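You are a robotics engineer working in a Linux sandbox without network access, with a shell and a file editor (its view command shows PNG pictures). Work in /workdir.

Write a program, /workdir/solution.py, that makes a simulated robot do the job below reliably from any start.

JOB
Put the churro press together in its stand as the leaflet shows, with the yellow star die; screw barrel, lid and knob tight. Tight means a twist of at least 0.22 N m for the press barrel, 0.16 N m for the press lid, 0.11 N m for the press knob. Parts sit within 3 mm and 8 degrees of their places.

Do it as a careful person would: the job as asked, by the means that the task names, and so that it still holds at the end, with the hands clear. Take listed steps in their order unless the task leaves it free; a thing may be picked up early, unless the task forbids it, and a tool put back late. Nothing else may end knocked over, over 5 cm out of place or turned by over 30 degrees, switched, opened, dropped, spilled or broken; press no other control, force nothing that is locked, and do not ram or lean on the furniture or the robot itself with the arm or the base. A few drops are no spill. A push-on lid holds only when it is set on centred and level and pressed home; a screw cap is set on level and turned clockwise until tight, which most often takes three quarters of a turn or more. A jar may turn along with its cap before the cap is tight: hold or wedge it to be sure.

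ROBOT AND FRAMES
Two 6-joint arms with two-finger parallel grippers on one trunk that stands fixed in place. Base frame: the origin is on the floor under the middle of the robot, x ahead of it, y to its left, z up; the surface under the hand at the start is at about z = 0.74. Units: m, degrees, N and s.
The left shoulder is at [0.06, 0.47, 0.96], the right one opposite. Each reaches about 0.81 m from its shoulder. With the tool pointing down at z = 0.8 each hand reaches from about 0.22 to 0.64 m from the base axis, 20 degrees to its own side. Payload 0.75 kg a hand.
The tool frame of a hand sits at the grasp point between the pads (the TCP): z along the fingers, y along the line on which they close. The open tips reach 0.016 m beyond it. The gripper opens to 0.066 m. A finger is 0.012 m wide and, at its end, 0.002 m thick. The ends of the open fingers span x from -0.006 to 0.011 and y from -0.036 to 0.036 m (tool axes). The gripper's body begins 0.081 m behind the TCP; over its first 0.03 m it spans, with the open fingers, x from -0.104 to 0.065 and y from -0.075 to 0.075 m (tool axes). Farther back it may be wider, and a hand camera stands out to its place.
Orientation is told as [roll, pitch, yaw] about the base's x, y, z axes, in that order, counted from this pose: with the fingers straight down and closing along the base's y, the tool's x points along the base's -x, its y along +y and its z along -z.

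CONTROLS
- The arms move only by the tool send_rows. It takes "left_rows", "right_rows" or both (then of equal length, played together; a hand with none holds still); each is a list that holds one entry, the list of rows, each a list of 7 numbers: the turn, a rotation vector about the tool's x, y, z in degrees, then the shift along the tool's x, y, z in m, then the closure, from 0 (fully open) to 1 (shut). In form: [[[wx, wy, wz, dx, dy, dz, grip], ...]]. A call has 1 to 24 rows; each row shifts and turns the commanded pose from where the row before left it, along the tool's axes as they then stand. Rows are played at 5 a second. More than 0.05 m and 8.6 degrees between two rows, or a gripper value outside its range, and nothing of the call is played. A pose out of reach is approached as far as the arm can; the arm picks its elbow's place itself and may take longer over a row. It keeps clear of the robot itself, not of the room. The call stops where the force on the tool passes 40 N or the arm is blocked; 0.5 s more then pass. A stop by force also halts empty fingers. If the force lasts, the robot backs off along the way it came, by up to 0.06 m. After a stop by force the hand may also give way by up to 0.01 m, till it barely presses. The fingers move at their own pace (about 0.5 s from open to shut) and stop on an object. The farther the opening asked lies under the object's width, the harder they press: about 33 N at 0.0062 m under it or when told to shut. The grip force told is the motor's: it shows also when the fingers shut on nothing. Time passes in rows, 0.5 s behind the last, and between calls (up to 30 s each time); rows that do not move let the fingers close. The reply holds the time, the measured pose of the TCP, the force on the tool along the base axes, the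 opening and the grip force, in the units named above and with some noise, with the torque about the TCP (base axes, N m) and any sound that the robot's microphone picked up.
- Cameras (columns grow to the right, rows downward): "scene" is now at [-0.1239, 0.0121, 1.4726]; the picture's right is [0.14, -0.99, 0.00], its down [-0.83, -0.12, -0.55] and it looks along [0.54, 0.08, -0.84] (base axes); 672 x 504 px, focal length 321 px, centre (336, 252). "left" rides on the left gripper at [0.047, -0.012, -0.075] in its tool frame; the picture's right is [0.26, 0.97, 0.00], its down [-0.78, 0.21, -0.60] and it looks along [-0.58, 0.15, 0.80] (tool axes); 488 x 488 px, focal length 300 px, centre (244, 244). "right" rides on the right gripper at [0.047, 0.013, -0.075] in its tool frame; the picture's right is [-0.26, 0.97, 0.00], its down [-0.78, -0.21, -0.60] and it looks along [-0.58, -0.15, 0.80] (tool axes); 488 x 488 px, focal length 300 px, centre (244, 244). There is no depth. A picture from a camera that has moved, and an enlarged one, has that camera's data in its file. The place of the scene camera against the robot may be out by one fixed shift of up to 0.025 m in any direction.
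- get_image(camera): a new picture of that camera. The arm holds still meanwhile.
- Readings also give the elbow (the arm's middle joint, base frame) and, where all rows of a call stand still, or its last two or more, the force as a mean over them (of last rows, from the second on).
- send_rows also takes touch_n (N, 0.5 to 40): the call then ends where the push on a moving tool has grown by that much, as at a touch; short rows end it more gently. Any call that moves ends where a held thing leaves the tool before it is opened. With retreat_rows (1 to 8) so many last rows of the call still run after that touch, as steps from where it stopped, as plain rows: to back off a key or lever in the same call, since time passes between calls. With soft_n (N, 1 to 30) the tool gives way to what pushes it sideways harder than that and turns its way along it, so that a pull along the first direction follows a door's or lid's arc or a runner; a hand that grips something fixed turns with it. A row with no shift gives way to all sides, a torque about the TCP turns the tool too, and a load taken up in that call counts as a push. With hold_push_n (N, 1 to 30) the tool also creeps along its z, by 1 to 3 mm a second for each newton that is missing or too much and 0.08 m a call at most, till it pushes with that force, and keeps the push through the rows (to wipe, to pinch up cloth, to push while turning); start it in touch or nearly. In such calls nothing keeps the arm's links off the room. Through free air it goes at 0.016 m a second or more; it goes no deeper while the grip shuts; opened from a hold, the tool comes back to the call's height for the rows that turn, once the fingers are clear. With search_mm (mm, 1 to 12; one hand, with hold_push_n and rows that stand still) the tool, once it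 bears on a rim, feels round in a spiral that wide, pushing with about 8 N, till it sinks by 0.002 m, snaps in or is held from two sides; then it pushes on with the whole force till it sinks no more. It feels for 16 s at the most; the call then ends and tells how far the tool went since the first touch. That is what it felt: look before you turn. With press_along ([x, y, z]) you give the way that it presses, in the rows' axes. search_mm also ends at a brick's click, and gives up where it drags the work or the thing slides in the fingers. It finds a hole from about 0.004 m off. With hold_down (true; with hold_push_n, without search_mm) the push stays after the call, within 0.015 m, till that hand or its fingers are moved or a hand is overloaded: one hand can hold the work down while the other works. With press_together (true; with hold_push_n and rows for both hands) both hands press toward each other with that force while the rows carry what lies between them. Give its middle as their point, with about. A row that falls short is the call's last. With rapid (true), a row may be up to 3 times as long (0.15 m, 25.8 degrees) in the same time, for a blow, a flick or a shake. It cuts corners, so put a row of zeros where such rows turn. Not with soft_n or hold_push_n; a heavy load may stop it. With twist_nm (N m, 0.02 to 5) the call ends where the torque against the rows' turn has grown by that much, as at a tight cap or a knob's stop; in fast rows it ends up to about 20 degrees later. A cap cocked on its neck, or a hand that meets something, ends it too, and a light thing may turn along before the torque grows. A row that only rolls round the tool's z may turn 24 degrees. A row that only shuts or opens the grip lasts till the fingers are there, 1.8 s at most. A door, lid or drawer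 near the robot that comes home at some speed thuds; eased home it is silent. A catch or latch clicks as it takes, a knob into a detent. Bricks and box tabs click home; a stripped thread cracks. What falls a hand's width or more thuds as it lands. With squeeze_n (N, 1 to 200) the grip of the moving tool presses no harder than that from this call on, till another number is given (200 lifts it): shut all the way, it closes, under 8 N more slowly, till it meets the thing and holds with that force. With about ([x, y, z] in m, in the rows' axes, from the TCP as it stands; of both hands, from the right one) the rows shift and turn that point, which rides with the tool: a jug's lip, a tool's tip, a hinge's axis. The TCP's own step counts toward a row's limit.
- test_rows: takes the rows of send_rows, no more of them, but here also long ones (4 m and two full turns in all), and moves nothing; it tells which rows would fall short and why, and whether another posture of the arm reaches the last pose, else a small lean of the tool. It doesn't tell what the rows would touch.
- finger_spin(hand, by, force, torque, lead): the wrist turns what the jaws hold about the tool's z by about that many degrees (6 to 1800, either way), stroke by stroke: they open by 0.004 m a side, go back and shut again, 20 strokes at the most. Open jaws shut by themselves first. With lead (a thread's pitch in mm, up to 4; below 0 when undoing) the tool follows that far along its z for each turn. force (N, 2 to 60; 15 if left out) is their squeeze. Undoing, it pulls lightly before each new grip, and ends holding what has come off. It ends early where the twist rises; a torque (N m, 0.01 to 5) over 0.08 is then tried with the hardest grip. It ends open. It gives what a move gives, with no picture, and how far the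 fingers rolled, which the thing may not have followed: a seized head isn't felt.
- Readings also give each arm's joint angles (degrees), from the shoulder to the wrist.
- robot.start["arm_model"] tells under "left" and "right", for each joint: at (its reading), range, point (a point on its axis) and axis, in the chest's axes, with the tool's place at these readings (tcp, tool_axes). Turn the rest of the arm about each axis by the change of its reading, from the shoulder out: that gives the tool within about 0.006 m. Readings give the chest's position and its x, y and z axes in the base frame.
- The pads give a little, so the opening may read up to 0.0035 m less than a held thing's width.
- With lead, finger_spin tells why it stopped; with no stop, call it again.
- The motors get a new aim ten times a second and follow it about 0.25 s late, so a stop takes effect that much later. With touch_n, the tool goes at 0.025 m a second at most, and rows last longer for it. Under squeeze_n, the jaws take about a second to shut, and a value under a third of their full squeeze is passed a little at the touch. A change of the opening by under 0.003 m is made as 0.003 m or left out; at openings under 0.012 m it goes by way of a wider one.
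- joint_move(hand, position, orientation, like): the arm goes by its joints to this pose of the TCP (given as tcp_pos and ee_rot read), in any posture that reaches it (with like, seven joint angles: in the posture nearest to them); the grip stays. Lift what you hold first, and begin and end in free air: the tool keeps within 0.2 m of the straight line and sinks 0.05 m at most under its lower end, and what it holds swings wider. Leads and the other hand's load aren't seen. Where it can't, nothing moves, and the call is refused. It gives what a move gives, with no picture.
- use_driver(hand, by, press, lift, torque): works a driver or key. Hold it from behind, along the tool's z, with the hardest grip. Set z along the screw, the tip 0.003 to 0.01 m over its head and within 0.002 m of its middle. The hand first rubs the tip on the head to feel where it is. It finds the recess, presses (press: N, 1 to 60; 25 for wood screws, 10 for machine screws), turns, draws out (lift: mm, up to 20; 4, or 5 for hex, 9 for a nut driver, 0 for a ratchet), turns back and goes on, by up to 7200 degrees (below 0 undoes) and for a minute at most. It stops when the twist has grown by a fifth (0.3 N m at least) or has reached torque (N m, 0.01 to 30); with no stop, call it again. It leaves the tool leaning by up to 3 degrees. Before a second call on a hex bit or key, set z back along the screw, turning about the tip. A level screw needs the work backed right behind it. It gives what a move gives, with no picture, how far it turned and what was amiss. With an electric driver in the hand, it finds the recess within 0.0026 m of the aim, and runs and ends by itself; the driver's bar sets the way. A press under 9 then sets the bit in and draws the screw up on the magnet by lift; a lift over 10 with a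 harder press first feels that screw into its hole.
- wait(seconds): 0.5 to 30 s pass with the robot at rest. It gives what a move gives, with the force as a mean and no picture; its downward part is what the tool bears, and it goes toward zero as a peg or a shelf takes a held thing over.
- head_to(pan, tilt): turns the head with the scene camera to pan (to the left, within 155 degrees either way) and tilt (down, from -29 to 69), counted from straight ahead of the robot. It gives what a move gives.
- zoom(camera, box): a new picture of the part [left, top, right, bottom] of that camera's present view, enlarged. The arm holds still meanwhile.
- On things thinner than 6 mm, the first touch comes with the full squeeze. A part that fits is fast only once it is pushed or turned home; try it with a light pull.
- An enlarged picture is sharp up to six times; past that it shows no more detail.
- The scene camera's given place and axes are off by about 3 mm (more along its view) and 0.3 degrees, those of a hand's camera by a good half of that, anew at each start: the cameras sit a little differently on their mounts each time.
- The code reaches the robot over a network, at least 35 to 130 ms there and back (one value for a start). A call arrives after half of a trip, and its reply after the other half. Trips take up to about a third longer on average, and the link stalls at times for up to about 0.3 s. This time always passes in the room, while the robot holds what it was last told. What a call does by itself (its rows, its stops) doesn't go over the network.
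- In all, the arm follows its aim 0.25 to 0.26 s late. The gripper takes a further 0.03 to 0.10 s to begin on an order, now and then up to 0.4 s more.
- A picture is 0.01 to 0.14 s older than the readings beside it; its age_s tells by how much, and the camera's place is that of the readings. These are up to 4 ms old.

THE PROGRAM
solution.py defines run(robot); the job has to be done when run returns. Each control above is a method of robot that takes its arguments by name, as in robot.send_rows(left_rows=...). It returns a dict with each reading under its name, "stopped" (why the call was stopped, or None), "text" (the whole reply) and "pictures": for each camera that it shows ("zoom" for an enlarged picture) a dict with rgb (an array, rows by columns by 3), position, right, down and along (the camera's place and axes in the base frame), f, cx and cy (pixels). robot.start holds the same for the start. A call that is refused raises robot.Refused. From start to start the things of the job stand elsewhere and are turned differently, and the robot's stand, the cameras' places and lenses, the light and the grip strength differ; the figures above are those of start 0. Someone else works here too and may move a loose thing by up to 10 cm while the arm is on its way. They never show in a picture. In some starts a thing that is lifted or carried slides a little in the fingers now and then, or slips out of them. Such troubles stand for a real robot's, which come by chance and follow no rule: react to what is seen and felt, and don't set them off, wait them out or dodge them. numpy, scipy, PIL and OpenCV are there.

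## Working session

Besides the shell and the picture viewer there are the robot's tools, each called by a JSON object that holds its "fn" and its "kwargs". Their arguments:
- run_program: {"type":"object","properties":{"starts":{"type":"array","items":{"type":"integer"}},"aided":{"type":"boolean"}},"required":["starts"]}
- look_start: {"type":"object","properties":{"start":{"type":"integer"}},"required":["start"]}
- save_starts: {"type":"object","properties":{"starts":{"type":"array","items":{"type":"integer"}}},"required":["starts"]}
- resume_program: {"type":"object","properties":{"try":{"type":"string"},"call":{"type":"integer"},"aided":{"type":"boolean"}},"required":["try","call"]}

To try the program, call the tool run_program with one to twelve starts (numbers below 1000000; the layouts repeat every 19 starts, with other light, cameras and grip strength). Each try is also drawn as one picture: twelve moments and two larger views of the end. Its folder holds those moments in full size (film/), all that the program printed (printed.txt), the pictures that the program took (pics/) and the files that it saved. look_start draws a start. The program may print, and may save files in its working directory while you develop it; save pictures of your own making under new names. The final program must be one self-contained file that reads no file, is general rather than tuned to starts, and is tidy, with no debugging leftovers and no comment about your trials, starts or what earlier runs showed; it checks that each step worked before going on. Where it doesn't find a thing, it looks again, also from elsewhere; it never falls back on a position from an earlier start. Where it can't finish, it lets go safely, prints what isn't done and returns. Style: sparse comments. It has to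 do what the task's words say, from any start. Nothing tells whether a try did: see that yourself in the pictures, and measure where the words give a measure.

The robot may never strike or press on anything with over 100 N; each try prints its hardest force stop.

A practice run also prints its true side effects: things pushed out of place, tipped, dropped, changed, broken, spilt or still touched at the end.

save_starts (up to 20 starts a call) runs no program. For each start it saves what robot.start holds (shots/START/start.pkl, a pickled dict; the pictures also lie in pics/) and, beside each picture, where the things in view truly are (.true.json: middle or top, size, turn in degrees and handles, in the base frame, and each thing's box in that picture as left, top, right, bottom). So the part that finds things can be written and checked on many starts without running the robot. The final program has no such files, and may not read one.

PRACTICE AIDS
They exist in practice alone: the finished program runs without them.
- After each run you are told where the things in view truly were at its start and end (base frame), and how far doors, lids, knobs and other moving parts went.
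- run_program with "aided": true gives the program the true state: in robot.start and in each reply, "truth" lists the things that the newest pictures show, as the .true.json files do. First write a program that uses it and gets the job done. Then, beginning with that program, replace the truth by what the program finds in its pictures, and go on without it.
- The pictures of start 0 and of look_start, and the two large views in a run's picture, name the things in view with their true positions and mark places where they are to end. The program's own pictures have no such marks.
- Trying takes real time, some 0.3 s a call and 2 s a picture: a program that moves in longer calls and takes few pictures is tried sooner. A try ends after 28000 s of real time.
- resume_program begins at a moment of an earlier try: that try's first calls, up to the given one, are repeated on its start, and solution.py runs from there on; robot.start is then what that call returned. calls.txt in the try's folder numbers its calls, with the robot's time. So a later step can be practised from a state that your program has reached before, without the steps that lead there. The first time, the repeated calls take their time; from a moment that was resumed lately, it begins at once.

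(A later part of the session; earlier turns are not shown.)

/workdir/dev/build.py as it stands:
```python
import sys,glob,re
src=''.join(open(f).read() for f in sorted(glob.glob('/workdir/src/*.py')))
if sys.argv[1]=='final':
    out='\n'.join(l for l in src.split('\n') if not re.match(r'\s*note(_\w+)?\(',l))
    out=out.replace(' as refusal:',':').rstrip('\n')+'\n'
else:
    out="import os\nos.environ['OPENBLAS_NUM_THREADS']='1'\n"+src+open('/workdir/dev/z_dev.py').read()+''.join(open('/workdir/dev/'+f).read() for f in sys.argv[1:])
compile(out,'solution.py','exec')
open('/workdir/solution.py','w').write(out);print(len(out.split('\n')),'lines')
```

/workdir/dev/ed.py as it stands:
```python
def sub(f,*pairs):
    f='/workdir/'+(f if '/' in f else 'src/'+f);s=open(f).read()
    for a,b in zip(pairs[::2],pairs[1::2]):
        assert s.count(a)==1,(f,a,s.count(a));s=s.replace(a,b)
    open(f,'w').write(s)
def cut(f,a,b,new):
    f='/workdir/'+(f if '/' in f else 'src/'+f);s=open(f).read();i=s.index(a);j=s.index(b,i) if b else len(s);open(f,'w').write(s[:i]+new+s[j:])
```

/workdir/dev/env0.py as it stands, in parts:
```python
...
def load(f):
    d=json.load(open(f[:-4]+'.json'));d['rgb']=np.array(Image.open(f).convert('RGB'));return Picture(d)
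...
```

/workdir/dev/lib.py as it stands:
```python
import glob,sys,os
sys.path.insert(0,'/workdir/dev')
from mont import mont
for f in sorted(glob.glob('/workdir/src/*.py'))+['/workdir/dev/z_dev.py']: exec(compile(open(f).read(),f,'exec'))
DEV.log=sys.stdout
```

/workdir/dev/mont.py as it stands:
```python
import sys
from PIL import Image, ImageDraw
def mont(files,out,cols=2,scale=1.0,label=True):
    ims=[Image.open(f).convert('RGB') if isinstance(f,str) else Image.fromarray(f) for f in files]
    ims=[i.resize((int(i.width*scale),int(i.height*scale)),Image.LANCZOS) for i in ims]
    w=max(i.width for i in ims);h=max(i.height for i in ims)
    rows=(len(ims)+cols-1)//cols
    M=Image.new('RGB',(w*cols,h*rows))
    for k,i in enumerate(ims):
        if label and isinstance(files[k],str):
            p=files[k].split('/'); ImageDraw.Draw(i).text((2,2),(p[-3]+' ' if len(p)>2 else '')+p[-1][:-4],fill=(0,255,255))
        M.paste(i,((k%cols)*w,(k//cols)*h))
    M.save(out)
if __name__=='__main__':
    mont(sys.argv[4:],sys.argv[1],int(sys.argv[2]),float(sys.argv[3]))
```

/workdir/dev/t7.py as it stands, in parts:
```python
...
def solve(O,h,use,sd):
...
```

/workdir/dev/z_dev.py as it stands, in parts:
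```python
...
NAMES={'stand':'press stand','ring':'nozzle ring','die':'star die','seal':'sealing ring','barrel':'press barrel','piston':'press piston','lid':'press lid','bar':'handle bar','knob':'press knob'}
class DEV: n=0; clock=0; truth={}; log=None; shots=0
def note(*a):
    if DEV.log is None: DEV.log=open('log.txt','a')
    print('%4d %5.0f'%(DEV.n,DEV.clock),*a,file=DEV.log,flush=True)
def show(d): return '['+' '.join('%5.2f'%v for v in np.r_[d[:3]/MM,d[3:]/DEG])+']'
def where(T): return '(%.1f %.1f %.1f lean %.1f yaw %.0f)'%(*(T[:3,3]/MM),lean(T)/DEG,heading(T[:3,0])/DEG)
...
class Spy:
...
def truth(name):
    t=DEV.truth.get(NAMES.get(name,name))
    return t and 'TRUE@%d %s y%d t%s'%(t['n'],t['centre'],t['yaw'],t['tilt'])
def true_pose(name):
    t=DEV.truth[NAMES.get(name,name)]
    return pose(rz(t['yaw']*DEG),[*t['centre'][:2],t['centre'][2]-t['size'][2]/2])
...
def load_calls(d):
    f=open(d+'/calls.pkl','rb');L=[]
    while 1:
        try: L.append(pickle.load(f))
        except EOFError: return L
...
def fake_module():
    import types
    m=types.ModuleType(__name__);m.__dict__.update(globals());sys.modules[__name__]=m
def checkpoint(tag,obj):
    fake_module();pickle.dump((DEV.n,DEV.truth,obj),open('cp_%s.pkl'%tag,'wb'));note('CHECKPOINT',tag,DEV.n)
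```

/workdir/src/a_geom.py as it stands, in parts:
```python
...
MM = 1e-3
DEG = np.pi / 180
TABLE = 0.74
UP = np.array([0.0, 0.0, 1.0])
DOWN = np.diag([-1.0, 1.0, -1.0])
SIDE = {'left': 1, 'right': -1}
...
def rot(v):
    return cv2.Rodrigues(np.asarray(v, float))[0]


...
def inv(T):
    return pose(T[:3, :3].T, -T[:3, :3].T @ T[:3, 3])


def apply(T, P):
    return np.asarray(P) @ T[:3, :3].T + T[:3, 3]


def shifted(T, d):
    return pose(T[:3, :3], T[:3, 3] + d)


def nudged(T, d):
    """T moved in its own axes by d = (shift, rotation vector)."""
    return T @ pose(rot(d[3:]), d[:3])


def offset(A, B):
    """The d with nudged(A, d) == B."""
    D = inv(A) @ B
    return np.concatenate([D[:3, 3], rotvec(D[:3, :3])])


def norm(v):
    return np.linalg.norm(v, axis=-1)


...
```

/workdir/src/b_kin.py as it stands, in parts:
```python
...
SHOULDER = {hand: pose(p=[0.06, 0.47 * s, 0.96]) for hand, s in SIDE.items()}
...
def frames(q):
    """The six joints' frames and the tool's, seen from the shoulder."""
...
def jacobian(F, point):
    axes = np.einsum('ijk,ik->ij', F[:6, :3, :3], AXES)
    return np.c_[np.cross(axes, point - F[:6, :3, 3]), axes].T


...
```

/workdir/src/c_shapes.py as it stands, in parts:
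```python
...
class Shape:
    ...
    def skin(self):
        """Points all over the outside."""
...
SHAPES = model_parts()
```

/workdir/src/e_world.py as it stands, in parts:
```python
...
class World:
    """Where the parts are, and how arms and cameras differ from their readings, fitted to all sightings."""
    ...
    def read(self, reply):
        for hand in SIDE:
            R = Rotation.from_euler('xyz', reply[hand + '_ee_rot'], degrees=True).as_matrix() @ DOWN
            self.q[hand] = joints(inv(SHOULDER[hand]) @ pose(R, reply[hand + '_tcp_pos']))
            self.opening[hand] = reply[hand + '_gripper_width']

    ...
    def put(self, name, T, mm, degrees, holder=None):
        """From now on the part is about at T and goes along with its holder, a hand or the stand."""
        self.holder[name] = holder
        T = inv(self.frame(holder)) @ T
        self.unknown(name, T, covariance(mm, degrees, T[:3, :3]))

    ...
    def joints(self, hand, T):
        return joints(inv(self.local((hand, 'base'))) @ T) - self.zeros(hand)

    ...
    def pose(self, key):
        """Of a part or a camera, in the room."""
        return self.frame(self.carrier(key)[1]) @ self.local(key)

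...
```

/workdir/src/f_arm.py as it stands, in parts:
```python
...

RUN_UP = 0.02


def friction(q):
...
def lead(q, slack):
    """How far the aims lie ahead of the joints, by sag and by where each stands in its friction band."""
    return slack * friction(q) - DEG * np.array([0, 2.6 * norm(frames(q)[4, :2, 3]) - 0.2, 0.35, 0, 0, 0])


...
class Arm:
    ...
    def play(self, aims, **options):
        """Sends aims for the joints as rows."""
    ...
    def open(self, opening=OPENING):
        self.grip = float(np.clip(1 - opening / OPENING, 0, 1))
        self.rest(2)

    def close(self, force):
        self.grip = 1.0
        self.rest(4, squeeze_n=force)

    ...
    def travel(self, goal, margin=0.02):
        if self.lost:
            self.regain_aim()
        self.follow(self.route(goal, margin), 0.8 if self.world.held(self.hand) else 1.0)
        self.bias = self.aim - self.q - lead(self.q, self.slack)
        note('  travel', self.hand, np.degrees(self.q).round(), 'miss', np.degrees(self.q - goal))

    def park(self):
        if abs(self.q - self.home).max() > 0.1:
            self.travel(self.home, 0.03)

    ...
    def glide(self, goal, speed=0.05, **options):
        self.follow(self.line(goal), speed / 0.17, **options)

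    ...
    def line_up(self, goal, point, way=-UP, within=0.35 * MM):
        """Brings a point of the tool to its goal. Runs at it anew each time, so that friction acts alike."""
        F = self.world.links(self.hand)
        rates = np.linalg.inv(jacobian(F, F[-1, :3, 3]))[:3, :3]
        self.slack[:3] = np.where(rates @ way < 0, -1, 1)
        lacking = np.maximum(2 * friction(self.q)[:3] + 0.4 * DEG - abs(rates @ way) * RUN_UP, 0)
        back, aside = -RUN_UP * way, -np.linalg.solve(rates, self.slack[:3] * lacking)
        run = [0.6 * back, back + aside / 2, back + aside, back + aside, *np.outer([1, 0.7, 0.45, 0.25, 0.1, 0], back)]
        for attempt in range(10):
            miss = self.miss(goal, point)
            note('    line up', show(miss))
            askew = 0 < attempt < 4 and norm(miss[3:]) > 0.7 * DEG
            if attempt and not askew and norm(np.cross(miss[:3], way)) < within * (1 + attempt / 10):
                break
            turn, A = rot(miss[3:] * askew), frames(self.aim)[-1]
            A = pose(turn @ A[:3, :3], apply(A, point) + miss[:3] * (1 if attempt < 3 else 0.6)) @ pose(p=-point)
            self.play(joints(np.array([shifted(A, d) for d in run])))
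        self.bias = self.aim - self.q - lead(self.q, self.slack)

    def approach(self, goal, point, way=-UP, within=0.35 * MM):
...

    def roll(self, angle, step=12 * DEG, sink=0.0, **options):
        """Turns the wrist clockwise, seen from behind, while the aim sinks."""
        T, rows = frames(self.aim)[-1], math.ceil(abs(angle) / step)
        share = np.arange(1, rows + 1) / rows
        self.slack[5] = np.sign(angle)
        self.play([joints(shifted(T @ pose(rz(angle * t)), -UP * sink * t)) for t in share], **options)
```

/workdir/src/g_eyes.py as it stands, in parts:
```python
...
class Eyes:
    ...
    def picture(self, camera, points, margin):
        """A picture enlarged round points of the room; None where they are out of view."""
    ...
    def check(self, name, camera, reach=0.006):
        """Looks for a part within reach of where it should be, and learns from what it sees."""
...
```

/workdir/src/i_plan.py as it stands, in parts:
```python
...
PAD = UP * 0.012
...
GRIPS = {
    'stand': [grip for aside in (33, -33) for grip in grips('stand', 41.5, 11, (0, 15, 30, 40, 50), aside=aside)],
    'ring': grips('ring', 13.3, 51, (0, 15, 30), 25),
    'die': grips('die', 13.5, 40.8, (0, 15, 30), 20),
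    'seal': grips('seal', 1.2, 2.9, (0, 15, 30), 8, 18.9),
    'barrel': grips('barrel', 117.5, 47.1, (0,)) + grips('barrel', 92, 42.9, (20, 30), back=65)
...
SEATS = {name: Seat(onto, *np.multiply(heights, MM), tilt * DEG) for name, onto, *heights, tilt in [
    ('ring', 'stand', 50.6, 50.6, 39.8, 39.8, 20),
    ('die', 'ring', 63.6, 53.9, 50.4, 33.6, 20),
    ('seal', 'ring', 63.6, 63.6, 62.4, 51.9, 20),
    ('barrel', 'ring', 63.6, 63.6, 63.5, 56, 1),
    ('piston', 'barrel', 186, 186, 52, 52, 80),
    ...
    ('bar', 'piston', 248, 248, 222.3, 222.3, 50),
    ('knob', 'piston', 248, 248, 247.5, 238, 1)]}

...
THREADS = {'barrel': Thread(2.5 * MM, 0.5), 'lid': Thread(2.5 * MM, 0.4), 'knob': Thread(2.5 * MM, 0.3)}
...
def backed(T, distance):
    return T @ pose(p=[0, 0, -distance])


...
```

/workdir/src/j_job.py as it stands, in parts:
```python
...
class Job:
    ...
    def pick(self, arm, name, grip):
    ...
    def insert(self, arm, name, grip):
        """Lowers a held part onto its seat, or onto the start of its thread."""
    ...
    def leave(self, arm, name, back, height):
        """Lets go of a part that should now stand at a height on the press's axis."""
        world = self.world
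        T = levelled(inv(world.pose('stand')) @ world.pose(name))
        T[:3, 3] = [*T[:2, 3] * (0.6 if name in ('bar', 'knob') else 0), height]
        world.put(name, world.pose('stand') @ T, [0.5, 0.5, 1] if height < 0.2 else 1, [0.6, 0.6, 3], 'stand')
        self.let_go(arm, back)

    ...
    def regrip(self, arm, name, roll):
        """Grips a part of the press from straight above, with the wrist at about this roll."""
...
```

```bash
cd /workdir && grep -v "line up\|    lower" runs/019_start22/log.txt | cut -c1-220 | awk '!/  screw/ || NR%4==0' | head -120
```

```text
 938  1070   see stand  scene score 0.93 share 0.55 chi   0.5 [ 0.31  0.08 -0.40  0.07 -0.09  0.05] (264.9 -40.8 739.6 lean 0.1 yaw -4)
 940  1077   travel right [  6.  26. 106.  -1.  46.   7.] miss [-0.33  0.76  0.93 -0.99 -0.52  0.38]
 941  1077   see knob   right score 0.90 share 1.00 chi   1.2 [-0.63  0.59  0.20 -0.10 -0.11 -0.00] (477.1 -426.2 738.8 lean 1.4 yaw -166)
 952  1093 CLOSED knob 28.2 32.2 [ 1.75  1.72  1.30 -0.05  0.09 -0.11]
 954  1096   see knob   right score 0.97 share 0.57 chi   0.4 [ 0.14  0.06 -0.19  0.13 -0.51  0.01] (473.8 -429.0 774.8 lean 1.2 yaw -166)
 954  1096   in hand knob 28.2 (1.8 0.0 -27.3 lean 0.3 yaw -165) TRUE@954 [0.476, -0.427, 0.789] y-167 t1
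 955  1096   see piston scene score 0.96 share 0.11 chi   0.0 [-0.06  0.15  0.28  0.13 -0.02 -0.00] (264.9 -40.3 792.3 lean 0.1 yaw -4)
 957  1106   travel right [  69.   25.   61.    3.   93. -153.] miss [ 0.15  0.88  1.56  1.03 -0.51  0.02]
 958  1106   see stand  scene score 0.96 share 0.55 chi   0.4 [ 0.30  0.04 -0.35  0.01 -0.11  0.04] (265.2 -40.4 739.6 lean 0.1 yaw -4)
 959  1106   see stand  right score 0.63 share 0.24 chi   2.5 [ 0.12  0.39 -0.23 -0.32  0.05  0.17] (265.1 -40.0 739.8 lean 0.3 yaw -4)
 959  1106   hidden piston scene
 960  1106   see piston right score 0.98 share 0.13 chi   2.9 [ 0.73  0.28  2.32 -0.27  0.00  0.00] (265.7 -40.1 794.3 lean 0.2 yaw -4)
 961  1106   see knob   scene score 0.81 share 0.40 chi  44.0 [ 0.35  0.08  0.56  2.60 -2.40 -0.01] (225.1 -24.8 995.2 lean 1.4 yaw 56)
 962  1106   see knob   right score 0.85 share 0.59 chi   0.3 [ 0.10  0.02 -0.08 -0.28 -0.09  0.01] (225.1 -24.8 994.7 lean 1.3 yaw 56)
 962  1106   in hand knob 28.2 (1.6 0.0 -27.2 lean 0.6 yaw -165) TRUE@962 [0.227, -0.023, 1.008] y56 t1
 972  1124 SUNK knob left -2.8 (0.6 -0.0 244.8 lean 0.3 yaw 60)
 972  1124 CHECKPOINT knob 972
 974  1125 T 10 knob [0.267, -0.039, 0.997] y45.0 t0; piston [0.268, -0.039, 0.89] y35.0 t0; bar [0.339, -0.21, 0.754] y-90.0 t0;
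 975  1126   screw 20 -0.04 (264.3 -40.5 984.2 lean 0.6 yaw 36) [6.2, 12.7, 0.5]
 976  1126 T 20 knob [0.266, -0.039, 0.997] y35.0 t0; piston [0.267, -0.039, 0.89] y28.0 t0; bar [0.339, -0.21, 0.754] y-90.0 t0;
 979  1130   screw 50 -0.07 (263.9 -39.8 984.0 lean 0.8 yaw 6) [2.5, 4.8, -3.8]
 981  1130 T 60 knob [0.266, -0.038, 0.997] y-5.0 t1; piston [0.267, -0.039, 0.89] y24.0 t1; bar [0.339, -0.21, 0.754] y-90.0 t0;
 983  1132   screw 80 -0.05 (263.9 -39.1 984.1 lean 1.0 yaw -24) [4.6, 9.1, -0.4]
 987  1136   screw 120 -0.04 (264.6 -38.9 984.2 lean 1.4 yaw -64) [3.8, 8.5, -0.7]
 988  1136 T 120 knob [0.267, -0.037, 0.997] y-65.0 t1; piston [0.267, -0.038, 0.89] y-6.0 t1; bar [0.339, -0.21, 0.754] y-90.0 t0;
 991  1140   screw 150 -0.07 (264.6 -38.8 985.0 lean 1.4 yaw -94) [7.1, 16.2, 3.6]
 995  1142 T 180 knob [0.267, -0.037, 0.998] y-125.0 t1; piston [0.268, -0.038, 0.891] y-62.0 t1; bar [0.339, -0.21, 0.754] y-90.0 t0;
 999  1146   screw 220 -0.02 (264.8 -38.3 984.0 lean 1.0 yaw -164) [9.8, 23.1, 7.7]
1002  1148 T 240 knob [0.267, -0.037, 0.998] y176.0 t1; piston [0.268, -0.039, 0.891] y-83.0 t1; bar [0.339, -0.21, 0.754] y-90.0 t0;
1003  1150   screw 250 -0.06 (265.3 -39.5 985.1 lean 1.0 yaw 166) [6.4, 16.4, 2.8]
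1007  1154   screw 290 -0.03 (265.2 -41.0 986.1 lean 0.5 yaw 126) [-3.6, -7.9, -8.8]
1009  1154 T 300 knob [0.267, -0.039, 0.999] y115.0 t0; piston [0.267, -0.04, 0.892] y-136.0 t0; bar [0.339, -0.21, 0.754] y-90.0 t0;
1015  1163   see knob   right score 0.93 share 1.00 chi   7.9 [ 0.91 -0.19 -2.84 -0.19 -0.11 -0.00] (265.9 -41.0 983.4 lean 0.2 yaw 106)
1015  1163 REGRIP knob (0.9 -0.5 243.8 lean 0.1 yaw 110) TRUE@1015 [0.268, -0.039, 0.997] y105 t0
1025  1176 CLOSED knob 28.4 32.9 [ 3.41  1.86  0.87  0.34 -0.05 -0.24]
1027  1178   screw 330 -0.02 (266.0 -41.6 983.8 lean 0.1 yaw 87) [0.7, 0.9, -1.3]
1031  1181 T 360 knob [0.267, -0.04, 0.998] y55.0 t0; piston [0.267, -0.04, 0.891] y-179.0 t0; bar [0.339, -0.21, 0.754] y-90.0 t0;
1035  1186   screw 400 -0.06 (265.1 -44.8 984.5 lean 0.3 yaw 17) [3.1, 8.4, 0.6]
1038  1188 T 420 knob [0.266, -0.043, 0.998] y-5.0 t1; piston [0.267, -0.042, 0.891] y162.0 t1; bar [0.339, -0.21, 0.754] y-90.0 t0;
1039  1189   screw 430 -0.03 (263.2 -45.9 984.5 lean 0.4 yaw -13) [0.7, 2.2, -0.5]
1043  1192   screw 470 -0.04 (260.2 -45.6 984.7 lean 0.5 yaw -53) [1.0, 3.2, 0.2]
1045  1194 T 480 knob [0.262, -0.043, 0.998] y-65.0 t2; piston [0.265, -0.041, 0.891] y102.0 t2; bar [0.339, -0.21, 0.754] y-90.0 t0;
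1047  1196   screw 500 -0.06 (258.2 -43.4 984.5 lean 0.5 yaw -83) [10.1, 19.2, 3.7]
1051  1200   screw 540 -0.06 (258.3 -39.3 984.0 lean 0.5 yaw -123) [5.3, 11.4, 0.2]
1052  1200 T 540 knob [0.262, -0.038, 0.997] y-125.0 t2; piston [0.265, -0.039, 0.891] y83.0 t2; bar [0.339, -0.21, 0.754] y-90.0 t0;
1055  1202   screw 570 -0.05 (260.2 -38.3 984.3 lean 0.4 yaw -153) [8.4, 18.3, 2.6]
1059  1206 T 600 knob [0.265, -0.038, 0.997] y175.0 t1; piston [0.266, -0.039, 0.891] y59.0 t1; bar [0.339, -0.21, 0.754] y-90.0 t0;
1065  1214   see knob   right score 0.95 share 1.00 chi   6.6 [ 1.41 -2.18 -0.98 -0.16  0.02  0.00] (265.4 -41.9 983.1 lean 0.2 yaw 167)
1065  1214 REGRIP knob (0.3 -1.1 243.2 lean 0.1 yaw 171) TRUE@1065 [0.268, -0.04, 0.997] y165 t0
1077  1232 CLOSED knob 28.2 32.7 [ 1.11  1.16  0.01 -0.32 -0.02 -0.17]
1081  1236   screw 650 -0.05 (264.2 -42.3 984.3 lean 0.4 yaw 127) [-0.5, -2.1, -2.1]
1083  1237 T 660 knob [0.267, -0.041, 0.998] y115.0 t0; piston [0.267, -0.041, 0.891] y10.0 t0; bar [0.339, -0.21, 0.754] y-90.0 t0;
1085  1239   screw 680 -0.01 (263.9 -43.0 984.9 lean 0.5 yaw 97) [5.9, 12.1, -0.3]
1089  1243   screw 720 -0.02 (263.9 -43.3 984.9 lean 0.7 yaw 57) [2.5, 4.7, -0.1]
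1090  1243 T 720 knob [0.266, -0.042, 0.999] y55.0 t1; piston [0.267, -0.041, 0.892] y-17.0 t1; bar [0.339, -0.21, 0.754] y-90.0 t0;
1093  1246   screw 750 -0.02 (263.3 -43.5 985.1 lean 0.7 yaw 27) [6.6, 15.3, 0.4]
1097  1250 T 780 knob [0.264, -0.043, 0.997] y-5.0 t1; piston [0.266, -0.041, 0.891] y-75.0 t1; bar [0.339, -0.21, 0.754] y-90.0 t0;
1101  1254   screw 820 -0.06 (261.8 -41.9 985.0 lean 0.8 yaw -43) [7.9, 19.1, 5.6]
1104  1256 T 840 knob [0.264, -0.04, 0.999] y-64.0 t1; piston [0.266, -0.04, 0.892] y-128.0 t1; bar [0.339, -0.21, 0.754] y-90.0 t0;
1105  1257   screw 850 -0.07 (262.1 -41.0 985.0 lean 0.8 yaw -73) [5.2, 11.5, 0.6]
1109  1261   screw 890 0.02 (263.3 -40.5 985.1 lean 0.5 yaw -113) [1.7, 4.5, -3.8]
1111  1262 T 900 knob [0.266, -0.039, 0.999] y-125.0 t1; piston [0.267, -0.04, 0.892] y-152.0 t1; bar [0.339, -0.21, 0.754] y-90.0 t0;
1117  1270   see knob   right score 0.95 share 1.00 chi   4.1 [ 0.82 -0.22 -1.93 -0.45 -0.05  0.00] (265.3 -40.8 983.1 lean 0.4 yaw -133)
1117  1270 REGRIP knob (0.2 -0.2 243.4 lean 0.2 yaw -129) TRUE@1117 [0.267, -0.039, 0.996] y-135 t0
1131  1292 CLOSED knob 28.2 33.4 [ 1.06  0.96  1.01 -0.28  0.10  0.01]
1133  1294   screw 930 -0.02 (265.2 -41.9 983.6 lean 0.3 yaw -153) [4.9, 8.9, -0.5]
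1137  1297 T 960 knob [0.267, -0.04, 0.997] y175.0 t0; piston [0.267, -0.04, 0.89] y152.0 t0; bar [0.339, -0.21, 0.754] y-90.0 t0;
1141  1301   screw 1000 0.00 (264.3 -42.7 985.6 lean 0.1 yaw 137) [3.6, 7.5, -2.8]
1144  1303 T 1020 knob [0.266, -0.041, 0.999] y115.0 t0; piston [0.267, -0.04, 0.892] y96.0 t0; bar [0.339, -0.21, 0.754] y-90.0 t0;
1145  1304   screw 1030 -0.03 (263.6 -42.9 986.4 lean 0.2 yaw 107) [0.3, 1.9, -3.9]
1149  1308   screw 1070 -0.02 (262.8 -42.5 986.5 lean 0.4 yaw 67) [9.2, 18.0, 4.5]
1151  1309 T 1080 knob [0.265, -0.041, 0.998] y55.0 t1; piston [0.266, -0.04, 0.891] y36.0 t1; bar [0.339, -0.21, 0.754] y-90.0 t0;
1153  1311   screw 1100 -0.02 (261.5 -42.5 984.2 lean 0.3 yaw 37) [-1.2, -2.2, -10.2]
1157  1315   screw 1140 -0.06 (261.0 -40.7 986.2 lean 0.4 yaw -3) [1.8, 3.1, -5.9]
1158  1315 T 1140 knob [0.264, -0.039, 0.999] y-5.0 t1; piston [0.265, -0.04, 0.893] y-14.0 t1; bar [0.339, -0.21, 0.754] y-90.0 t0;
1161  1318   screw 1170 -0.05 (262.1 -40.0 986.0 lean 0.5 yaw -32) [1.9, 2.5, -4.9]
1165  1321 T 1200 knob [0.266, -0.039, 0.999] y-65.0 t1; piston [0.266, -0.04, 0.893] y-58.0 t1; bar [0.339, -0.21, 0.754] y-90.0 t0;
1171  1330   see knob   right score 0.95 share 1.00 chi   9.3 [ 1.52 -0.84 -2.71 -0.44 -0.26  0.00] (265.7 -40.8 982.9 lean 0.5 yaw -73)
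1171  1330 REGRIP knob (0.5 -0.2 243.3 lean 0.1 yaw -68) TRUE@1171 [0.268, -0.039, 0.996] y-74 t0
1182  1347 CLOSED knob 28.2 33.5 [ 1.49 -0.09 -0.33  0.08  0.32 -0.19]
1186  1351   screw 1250 0.02 (264.8 -41.0 984.0 lean 0.2 yaw -113) [1.1, 0.2, -0.4]
1188  1352 T 1260 knob [0.267, -0.039, 0.997] y-124.0 t0; piston [0.268, -0.04, 0.891] y-116.0 t0; bar [0.339, -0.21, 0.754] y-90.0 t0;
1190  1354   screw 1280 0.01 (264.9 -41.5 983.3 lean 0.3 yaw -142) [2.5, 5.7, 0.2]
1194  1358   screw 1320 -0.03 (265.1 -42.4 984.2 lean 0.5 yaw 177) [1.5, 4.5, -1.0]
1195  1358 T 1320 knob [0.267, -0.041, 0.997] y176.0 t0; piston [0.268, -0.04, 0.891] y-175.0 t0; bar [0.339, -0.21, 0.754] y-90.0 t0;
1198  1362   screw 1350 -0.04 (264.3 -41.7 984.8 lean 0.6 yaw 147) [5.4, 12.6, 1.1]
1202  1364 T 1380 knob [0.266, -0.04, 0.998] y116.0 t0; piston [0.267, -0.04, 0.892] y125.0 t0; bar [0.339, -0.21, 0.754] y-90.0 t0;
1206  1368   screw 1420 -0.03 (263.2 -41.0 985.4 lean 0.5 yaw 77) [7.1, 14.0, 1.9]
1209  1370 T 1440 knob [0.266, -0.039, 0.998] y56.0 t1; piston [0.267, -0.039, 0.892] y65.0 t1; bar [0.339, -0.21, 0.754] y-90.0 t0;
1210  1372   screw 1450 -0.02 (263.2 -40.5 985.4 lean 0.4 yaw 48) [4.1, 8.6, -0.4]
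1214  1376   screw 1490 0.00 (263.9 -39.8 985.4 lean 0.3 yaw 7) [-0.8, -2.7, -6.0]
1216  1376 T 1500 knob [0.267, -0.039, 0.998] y-4.0 t1; piston [0.267, -0.04, 0.892] y5.0 t1; bar [0.339, -0.21, 0.754] y-90.0 t0;
1222  1385   see knob   right score 0.96 share 1.00 chi   4.5 [ 0.73 -0.87 -1.96 -0.10 -0.02  0.00] (265.2 -41.1 982.8 lean 0.1 yaw -13)
1222  1385 REGRIP knob (0.1 -0.5 243.2 lean 0.0 yaw -8) TRUE@1222 [0.267, -0.04, 0.996] y-14 t0
1231  1397 CLOSED knob 28.2 32.9 [ 0.56  0.60  0.10  0.42 -0.29  0.01]
1233  1408 SOUND right joints allow a turn about the tool's z of: [180.0, -170.0] | heard: thud | stopped in row 19 (right hand): the held thing left the tool; the commanded pose is now the measured one
1233  1408 STOP right stopped in row 19 (right hand): the held thing left the tool; the commanded pose is now the measured one right joints allow a turn about the tool's z of: [180.0, -170.0] | heard: thud | stopped in r
1234  1408 regained [ 0.    0.45  0.33  0.   -0.    0.  ]
1234  1408 Traceback (most recent call last):
  File "solution.py", line 1328, in run
    a.park();e.check('knob','scene');note('T',total,tr('knob','piston','bar'))
    ~~~~~~^^
  File "solution.py", line 789, in park
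    self.travel(self.home, 0.03)
    ~~~~~~~~~~~^^^^^^^^^^^^^^^^^
  File "solution.py", line 783, in travel
    self.follow(self.route(goal, margin), 0.8 if self.world.held(self.hand) else 1.0)
    ~~~~~~~~~~~^^^^^^^^^^^^^^^^^^^^^^^^^^^^^^^^^^^^^^^^^^^^^^^^^^^^^^^^^^^^^^^^^^^^^^
  File "solution.py", line 741, in follow
    self.play(aims + aims[-1:], **options)
    ~~~~~~~~~^^^^^^^^^^^^^^^^^^^^^^^^^^^^^
  File "solution.py", line 695, in play
    raise Trouble(f'the {self.hand} arm was stopped')
<run_path>.Trouble: the right arm was stopped
```

View /workdir/runs/019_start22/film.png

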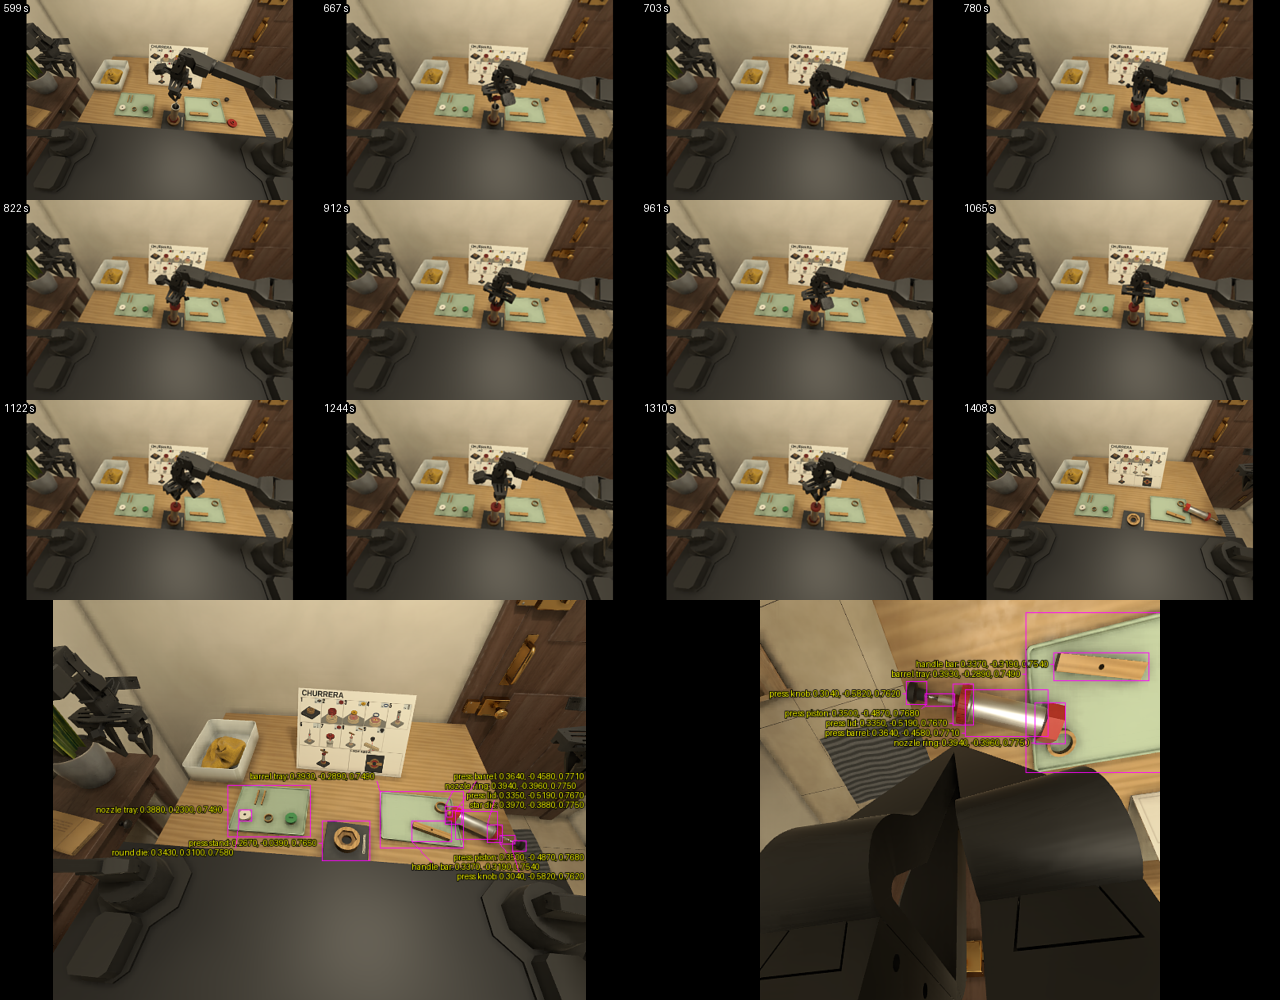

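```bash
cd /workdir && ls runs | tr '\n' ' '; grep -n "CHECKPOINT" runs/01[5-9]*/log.txt; grep -n "bar" runs/016_start22/log.txt | tail -12 | cut -c1-200; ls v; sed -n '/^1015/,/^1025/p' runs/019_start22/log.txt | cut -c1-200;  sed -n '/^ 962/,/^ 972/p' runs/019_start22/log.txt | cut -c1-200
```

```text
002_start0 003_start0 004_start1 004_start3 005_start1 005_start13 005_start14 005_start18 005_start2 005_start4 006_start1 006_start2 007_start1 008_start2 009_start2 010_start10 010_start18 010_start4 010_start5 011_start10 011_start18 011_start5 012_start10 012_start18 012_start5 013_start10 013_start5 014_start12 014_start14 014_start2 014_start3 015_start0 015_start10 015_start11 015_start12 015_start16 015_start22 015_start3 015_start41 015_start5 015_start6 015_start7 015_start9 016_start22 017_start2 018_start2 019_start22 runs/015_start0/log.txt:17:  30    11 CHECKPOINT mosaic 30
runs/015_start10/log.txt:17:  30    10 CHECKPOINT mosaic 30
runs/015_start11/log.txt:17:  30    11 CHECKPOINT mosaic 30
runs/015_start12/log.txt:17:  30    11 CHECKPOINT mosaic 30
runs/015_start16/log.txt:17:  30    11 CHECKPOINT mosaic 30
runs/015_start22/log.txt:61:  83   147 CHECKPOINT mosaic 83
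runs/015_start22/log.txt:351: 402   519 CHECKPOINT barrel 402
runs/015_start22/log.txt:425: 480   599 CHECKPOINT piston 480
runs/015_start3/log.txt:61:  82   149 CHECKPOINT mosaic 82
runs/015_start41/log.txt:61:  83   145 CHECKPOINT mosaic 83
runs/015_start5/log.txt:17:  30    11 CHECKPOINT mosaic 30
runs/015_start6/log.txt:17:  30    10 CHECKPOINT mosaic 30
runs/015_start7/log.txt:17:  30    11 CHECKPOINT mosaic 30
runs/015_start9/log.txt:17:  30    10 CHECKPOINT mosaic 30
runs/016_start22/log.txt:366: 869   985 CHECKPOINT lid 869
runs/016_start22/log.txt:429: 937  1071 CHECKPOINT bar 937
runs/016_start22/log.txt:473: 984  1145 CHECKPOINT knob 984
runs/019_start22/log.txt:35: 972  1124 CHECKPOINT knob 972
732:1255  1397 T 1170 knob [0.222, -0.125, 0.753] y100.0 t0; piston [0.268, -0.039, 0.89] y50.0 t0; bar [0.267, -0.038, 0.97] y176.0 t0;
748:1271  1409 T 1260 knob [0.222, -0.125, 0.753] y100.0 t0; piston [0.268, -0.039, 0.89] y50.0 t0; bar [0.267, -0.038, 0.97] y176.0 t0;
782:1310  1458 T 1350 knob [0.222, -0.125, 0.753] y100.0 t0; piston [0.268, -0.039, 0.89] y50.0 t0; bar [0.267, -0.038, 0.97] y176.0 t0;
798:1326  1469 T 1440 knob [0.222, -0.125, 0.753] y100.0 t0; piston [0.268, -0.039, 0.89] y50.0 t0; bar [0.267, -0.038, 0.97] y176.0 t0;
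814:1342  1481 T 1530 knob [0.222, -0.125, 0.753] y100.0 t0; piston [0.268, -0.039, 0.89] y50.0 t0; bar [0.267, -0.038, 0.97] y176.0 t0;
847:1379  1525 T 1620 knob [0.222, -0.125, 0.753] y100.0 t0; piston [0.268, -0.039, 0.89] y50.0 t0; bar [0.267, -0.038, 0.97] y176.0 t0;
863:1395  1537 T 1710 knob [0.222, -0.125, 0.753] y100.0 t0; piston [0.268, -0.039, 0.89] y50.0 t0; bar [0.267, -0.038, 0.97] y176.0 t0;
879:1411  1549 T 1800 knob [0.222, -0.125, 0.753] y100.0 t0; piston [0.268, -0.039, 0.89] y50.0 t0; bar [0.267, -0.038, 0.97] y176.0 t0;
895:1427  1561 T 1890 knob [0.222, -0.125, 0.753] y100.0 t0; piston [0.268, -0.039, 0.89] y50.0 t0; bar [0.267, -0.038, 0.97] y176.0 t0;
927:1463  1604 T 1980 knob [0.222, -0.125, 0.753] y100.0 t0; piston [0.268, -0.039, 0.89] y50.0 t0; bar [0.267, -0.038, 0.97] y176.0 t0;
943:1479  1616 T 2070 knob [0.222, -0.125, 0.753] y100.0 t0; piston [0.268, -0.039, 0.89] y50.0 t0; bar [0.267, -0.038, 0.97] y176.0 t0;
959:1495  1628 T 2160 knob [0.222, -0.125, 0.753] y100.0 t0; piston [0.268, -0.039, 0.89] y50.0 t0; bar [0.267, -0.038, 0.97] y176.0 t0;
a.png
b.png
1015  1163   see knob   right score 0.93 share 1.00 chi   7.9 [ 0.91 -0.19 -2.84 -0.19 -0.11 -0.00] (265.9 -41.0 983.4 lean 0.2 yaw 106)
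1015  1163 REGRIP knob (0.9 -0.5 243.8 lean 0.1 yaw 110) TRUE@1015 [0.268, -0.039, 0.997] y105 t0
1017  1166     line up [-0.06 -0.57 -3.16  0.55 -0.39  0.15]
1018  1168     line up [-2.12  0.80 -1.03  0.28 -0.35  0.02]
1019  1171     line up [ 0.04  0.21 -1.12  0.28 -0.35 -0.18]
1020  1172     lower [ 0.53  0.64 -6.42  0.28 -0.35 -0.19] pushed 0.0 [11.9, 22.8, 6.9]
1021  1172     lower [ 0.83  1.57 -4.72  0.28 -0.35 -0.21] pushed 0.0 [12.1, 22.9, 6.5]
1022  1173     lower [ 1.60  0.99 -2.41  0.23 -0.26 -0.32] pushed 0.0 [11.4, 21.9, 6.2]
1023  1174     lower [ 2.41  1.22 -1.01  0.28 -0.34 -0.33] pushed 0.3 [12.8, 22.5, 5.8]
1024  1175     lower [ 2.31  1.34  0.69  0.28 -0.34 -0.33] pushed 0.0 [11.7, 22.0, 6.7]
1025  1176 CLOSED knob 28.4 32.9 [ 3.41  1.86  0.87  0.34 -0.05 -0.24]
 962  1106   see knob   right score 0.85 share 0.59 chi   0.3 [ 0.10  0.02 -0.08 -0.28 -0.09  0.01] (225.1 -24.8 994.7 lean 1.3 yaw 56)
 962  1106   in hand knob 28.2 (1.6 0.0 -27.2 lean 0.6 yaw -165) TRUE@962 [0.227, -0.023, 1.008] y56 t1
 964  1111     line up [-0.85 -0.10 -6.30 -0.11  0.22  0.18]
 965  1114     line up [ 1.43 -1.56  3.43  0.37  0.15  0.25]
 966  1116     line up [-0.56  0.69  7.15  1.27 -0.41  0.18]
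 967  1119     line up [-0.89 -1.39  4.23  0.30  0.07  0.25]
 968  1121     line up [-0.06  0.45  3.72  0.37 -0.01  0.25]
 969  1122     lower [-0.09  0.42 -2.37  0.30  0.07  0.24] pushed 1.0 [11.8, 23.9, 6.7]
 970  1123     lower [-0.03  0.20 -1.86  0.23  0.15  0.24] pushed 1.9 [11.3, 22.5, 6.4]
 971  1124     lower [-0.13  0.41 -0.46  0.23  0.14  0.23] pushed 1.7 [10.5, 20.6, 5.4]
 972  1124     lower [-0.27  0.08 -0.25  0.17  0.22  0.23] pushed 1.9 [10.0, 19.3, 5.5]
```

```bash
cd /workdir && cat > dev/u3.py <<'E'
exec(open('/workdir/dev/lib.py').read())
for d,s in (('015_start22',3),('015_start3',3)):
  L=load_calls('runs/'+d);w=World()
  for h in SIDE:
    A=None;R=[]
    for n,name,k,r in L:
        if 'clock' not in r: continue
        w.read(r)
        if name=='joint_move' and k['hand']==h:
            A=inv(SHOULDER[h])@pose(Rotation.from_euler('xyz',k['orientation'],degrees=True).as_matrix()@DOWN,k['position']);continue
        if name!='send_rows' or h+'_rows' not in k: continue
        D=np.eye(4)
        for row in k[h+'_rows'][0]: D=nudged(D,np.r_[row[3:6],np.radians(row[:3])])
        F=frames(w.q[h]);J=jacobian(F,F[-1,:3,3]);tau=J.T@np.r_[r[h+'_wrist_force'],r[h+'_moment']]
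        da=np.linalg.solve(J,np.kron(np.eye(2),F[-1,:3,:3])@offset(np.eye(4),D))
        R.append((da,w.q[h],tau,len(k[h+'_rows'][0])))
    da,q,tau,nr=map(np.array,zip(*R))
    x=da[1:]-np.diff(q,axis=0);y=np.diff(tau,axis=0);ok=abs(da[1:]).max(1)<.05
    print(d,h,ok.sum())
    for j in range(6):
        a=np.polyfit(x[ok,j],y[ok,j],1);print('  j%d kp %.1f corr %.2f sd x %.2f deg, sd tau %.2f  range tau'%(j+1,-a[0],np.corrcoef(x[ok,j],y[ok,j])[0,1],x[ok,j].std()/DEG,y[ok,j].std()),np.percentile(tau[:,j],[3,50,97]))
s=pickle.load(open('shots/0/start.pkl','rb'));print([j['range'] for j in s['arm_model']['left']['joints']] if 'joints' in s['arm_model']['left'] else s['arm_model']['left'])
E
python3 dev/u3.py; ls runs/002_start0/pics runs/003_start0/pics | head -40
```

```text
015_start22 left 104
  j1 kp 101.9 corr -0.42 sd x 0.12 deg, sd tau 0.50  range tau [-1.07  0.01  1.25]
  j2 kp 123.6 corr -0.29 sd x 0.34 deg, sd tau 2.50  range tau [-7.68 -0.06  4.5 ]
  j3 kp 438.9 corr -0.75 sd x 0.35 deg, sd tau 3.54  range tau [-7.76 -1.63  7.13]
  j4 kp 9.1 corr -0.09 sd x 0.09 deg, sd tau 0.15  range tau [-0.37  0.01  0.37]
  j5 kp -191.2 corr 0.48 sd x 0.29 deg, sd tau 1.97  range tau [-3.26 -0.22  4.94]
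  j6 kp 6.8 corr -0.44 sd x 0.16 deg, sd tau 0.04  range tau [-0.09  0.01  0.12]
015_start22 right 172
  j1 kp 147.6 corr -0.79 sd x 0.20 deg, sd tau 0.66  range tau [-2.05  0.08  0.94]
  j2 kp 25.8 corr -0.09 sd x 0.34 deg, sd tau 1.62  range tau [-5.79 -1.02  3.68]
  j3 kp 392.8 corr -0.71 sd x 0.32 deg, sd tau 3.09  range tau [-8.63 -2.46  6.04]
  j4 kp 48.1 corr -0.50 sd x 0.14 deg, sd tau 0.23  range tau [-0.84  0.03  0.39]
  j5 kp 26.8 corr -0.06 sd x 0.22 deg, sd tau 1.69  range tau [-5.2  -1.09  4.12]
  j6 kp 5.5 corr -0.38 sd x 0.20 deg, sd tau 0.05  range tau [-0.27 -0.02  0.06]
015_start3 left 97
  j1 kp 87.9 corr -0.44 sd x 0.13 deg, sd tau 0.45  range tau [-1.02  0.12  1.22]
  j2 kp -59.2 corr 0.12 sd x 0.25 deg, sd tau 2.12  range tau [-3.86 -0.16  4.74]
  j3 kp 447.9 corr -0.76 sd x 0.33 deg, sd tau 3.45  range tau [-4.78 -0.23  7.13]
  j4 kp -1.0 corr 0.01 sd x 0.10 deg, sd tau 0.15  range tau [-0.43  0.01  0.36]
  j5 kp -158.3 corr 0.36 sd x 0.27 deg, sd tau 2.05  range tau [-3.14  0.22  5.14]
  j6 kp 5.0 corr -0.32 sd x 0.17 deg, sd tau 0.04  range tau [-0.09 -0.    0.13]
015_start3 right 88
  j1 kp 162.6 corr -0.88 sd x 0.27 deg, sd tau 0.88  range tau [-5.25 -0.11  0.86]
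  j2 kp 38.2 corr -0.18 sd x 0.45 deg, sd tau 1.71  range tau [-4.8  -0.97  3.81]
  j3 kp 508.5 corr -0.80 sd x 0.29 deg, sd tau 3.22  range tau [-10.22  -2.06   5.9 ]
  j4 kp 81.1 corr -0.79 sd x 0.18 deg, sd tau 0.32  range tau [-1.62  0.01  0.37]
  j5 kp -0.8 corr 0.00 sd x 0.22 deg, sd tau 1.75  range tau [-5.42 -0.61  4.42]
  j6 kp 6.3 corr -0.41 sd x 0.17 deg, sd tau 0.05  range tau [-0.1  -0.    0.08]
{'at': [40.73, 8.72, 0.0, 91.09, 0.03, 80.79, 40.71], 'range': [[-175.0, 175.0], [-104.0, 70.0], [0.0, 0.0], [2.0, 178.0], [-175.0, 175.0], [-105.0, 126.0], [-175.0, 175.0]], 'point': [[0.06, 0.47, -0.048], [0.06, 0.47, 0.0], [0.06, 0.47, 0.0], [0.1391, 0.4019, 0.2875], [0.2884, 0.2733, 0.2534], [0.3631, 0.209, 0.2364], [0.3622, 0.2097, 0.1317]], 'axis': [[0.0, 0.0, -1.0], [0.6525, 0.7578, 0.0], [0.0, 0.0, 0.0], [0.6525, 0.7578, 0.0], [-0.7467, 0.643, 0.1703], [0.6525, 0.7578, -0.0006], [0.0083, -0.0063, 0.9999]], 'slides': [False, False, False, False, False, False, False], 'tcp': [0.3615, 0.2103, 0.0367], 'tool_axes': [[-1.0, -0.0006, 0.0075], [-0.0006, 1.0, 0.0063], [-0.0075, 0.0063, -1.0]]}
runs/002_start0/pics:
000_left.json
000_left.png
000_right.json
000_right.png
000_scene.json
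000_scene.png
001_zoom.json
001_zoom.png
003_zoom.json
003_zoom.png
004_zoom.json
004_zoom.png
005_zoom.json
005_zoom.png
006_zoom.json
006_zoom.png
007_zoom.json
007_zoom.png
008_zoom.json
008_zoom.png
009_zoom.json
009_zoom.png
010_zoom.json
010_zoom.png
011_zoom.json
011_zoom.png

runs/003_start0/pics:
000_left.json
000_left.png
000_right.json
000_right.png
000_scene.json
000_scene.png
```

```bash
cd /workdir && grep "line up" runs/019_start22/log.txt | cut -c1-70 | tail -22; python3 - <<'E'
exec(open('dev/ed.py').read())
cut('f_arm.py',"        for attempt in range(10):\n            miss = self.miss(goal, point)","        self.bias = self.aim - self.q - lead(self.q, self.slack)\n\n    def approach",'''        for attempt in range(10):
            miss = self.miss(goal, point)
            note('    line up', show(miss))
            ahead, askew = miss[:3] @ way, 0 < attempt < 4 and norm(miss[3:]) > 0.7 * DEG
            if attempt and not askew and max(norm(np.cross(miss[:3], way)), abs(ahead) / 4) < within * (1 + attempt / 10):
                break
            mend = miss[:3] - ahead * way if not attempt else miss[:3] * (1 if attempt < 4 else 0.6)
            turn, A = rot(miss[3:] * askew), frames(self.aim)[-1]
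            A = pose(turn @ A[:3, :3], apply(A, point) + mend) @ pose(p=-point)
            self.play(joints(np.array([shifted(A, d) for d in run])))
''')
sub('f_arm.py','''    def roll(self, angle''','''    def press(self, force):
        """Leans down harder by so many newtons."""
        F = frames(self.q)
        give = jacobian(F, F[-1, :3, 3])[2] * -force / STIFFNESS
        self.play(self.aim + np.outer([0.25, 0.5, 0.75, 1], give))

    def roll(self, angle''','RUN_UP = 0.02\n','RUN_UP = 0.02\nSTIFFNESS = np.array([100, 265, 227, 78, 37, 10])\n')
sub('i_plan.py',"248, 248, 247.5, 238, 1","248, 248, 244, 238, 1")
E
cat > dev/x8.py <<'E'
def resume(robot,f):
    fake_module()
    DEV.n,DEV.truth,(world,arms,eyes)=pickle.load(open(f,'rb'));robot=Spy(robot);eyes.robot=robot
    for a in arms.values(): a.robot=robot
    job=Job.__new__(Job);job.robot,job.world,job.arms,job.eyes,job.turned=robot,world,arms,eyes,dict.fromkeys(THREADS,0.)
    return job
def seize(self, arm, name, grip, goal):
    way=goal[:3,2];arm.open(grip.width+.02);arm.glide(backed(goal,.016));arm.line_up(goal,PAD,way,.5*MM);arm.close(grip.force)
    note('CLOSED', name, '%.1f' % (arm.opening / MM), arm.reply[arm.hand + '_grip_force'], show(arm.miss(goal, PAD)))
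def run(robot):
    try:
        job=resume(robot,'/workdir/runs/016_start22/cp_bar.pkl');w=job.world;a=job.arms['right'];e=job.eyes
        w.sights=w.sights[:45];e.check('stand','scene')
        for n in list(SEATS)[:-2]: w.put(n,shifted(w.pose('stand'),UP*SEATS[n].rest),[.5,.5,.3],.6,'stand')
        job.robot.get_image(camera='scene');w.put('bar',true_pose('bar'),3,1)
        tr=lambda *N:' '.join('%s %s y%s t%s;'%(n,DEV.truth[NAMES[n]]['centre'],DEV.truth[NAMES[n]]['yaw'],DEV.truth[NAMES[n]]['tilt']) for n in N)
        if w.pose('bar')[2,3]<.8:
            g=[g for g in GRIPS['bar'] if not g.tilt][0]
            job.pick(a,'bar',g);job.insert(a,'bar',g);job.leave(a,'bar',.05,.2223)
        g=[g for g in GRIPS['knob'] if not g.tilt][0]
        job.pick(a,'knob',g);job.insert(a,'knob',g)
        checkpoint('knob',(w,job.arms,e));Job.seize=seize
        total=0
        for stroke,F in enumerate([8,8,8,8,15,22,15]):
            if stroke: job.regrip(a,'knob',-2.65)
            a.press(F);note('PRESS',F)
            while a.q[5]<150*DEG and abs(a.twist)<.35:
                a.roll(15*DEG,8*DEG,2*MM/24);total+=15
                note('  screw',total,'%.2f lag %.2f'%(a.twist,(a.aim-a.q)[5]/DEG),where(w.pose('knob')),a.reply['right_wrist_force'])
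                if total%90==0: e.picture('scene',apply(w.pose('knob'),SHAPES['knob'].skin()),.05);note('T',total,tr('knob','piston','bar'))
            t=a.twist;a.press(-F);job.leave(a,'knob',.02,w.pose('knob')[2,3]-TABLE)
            if abs(t)>.35: break
        a.glide(backed(a.tool,.04));a.park();e.check('knob','scene');note('T',total,tr('knob','piston','bar'))
        checkpoint('end',(w,job.arms,e))
    except Exception: note(traceback.format_exc());print(traceback.format_exc()[-300:])
E
python3 dev/build.py x8.py
```

```text
1017  1166     line up [-0.06 -0.57 -3.16  0.55 -0.39  0.15]
1018  1168     line up [-2.12  0.80 -1.03  0.28 -0.35  0.02]
1019  1171     line up [ 0.04  0.21 -1.12  0.28 -0.35 -0.18]
1067  1216     line up [-0.54  0.28 -11.19 -0.40  0.31  0.22]
1068  1219     line up [-2.15 -1.12 17.64  1.50 -0.62  0.19]
1069  1222     line up [-1.35 -0.85 -0.21 -0.18 -0.05 -0.11]
1070  1224     line up [-0.76 -0.53  1.19 -0.18 -0.06 -0.22]
1071  1227     line up [ 0.33  0.57 -0.31 -0.18 -0.05 -0.12]
1119  1273     line up [ 0.23  0.54 -5.53 -0.03 -0.10  0.01]
1120  1276     line up [ 0.05 -0.79 19.20  2.47 -0.98 -0.50]
1121  1278     line up [-0.12 -1.25  1.45  0.13  0.02  0.08]
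1122  1281     line up [-1.76  0.51 -0.75  0.05 -0.05  0.09]
1123  1283     line up [-0.61 -0.84 -1.71 -0.14  0.07  0.08]
1124  1286     line up [-0.70  0.52  0.26 -0.00  0.04  0.18]
1173  1332     line up [-0.17  2.25 -6.34  0.08 -0.07 -0.22]
1174  1335     line up [-1.78 -1.59 17.56  2.19 -1.06 -0.12]
1175  1338     line up [-1.11 -0.10  0.88 -0.03  0.11 -0.05]
1176  1340     line up [ 0.48 -0.98  1.08  0.02  0.03 -0.15]
1177  1343     line up [ 0.07 -0.81 -0.71 -0.03  0.11 -0.15]
1224  1387     line up [ 0.56  0.39 -7.40  0.37 -0.21 -0.01]
1225  1390     line up [-1.59  1.85  2.36  0.56 -0.34  0.05]
1226  1393     line up [-0.02 -0.29 -0.12  0.56 -0.32  0.06]
1347 lines
```

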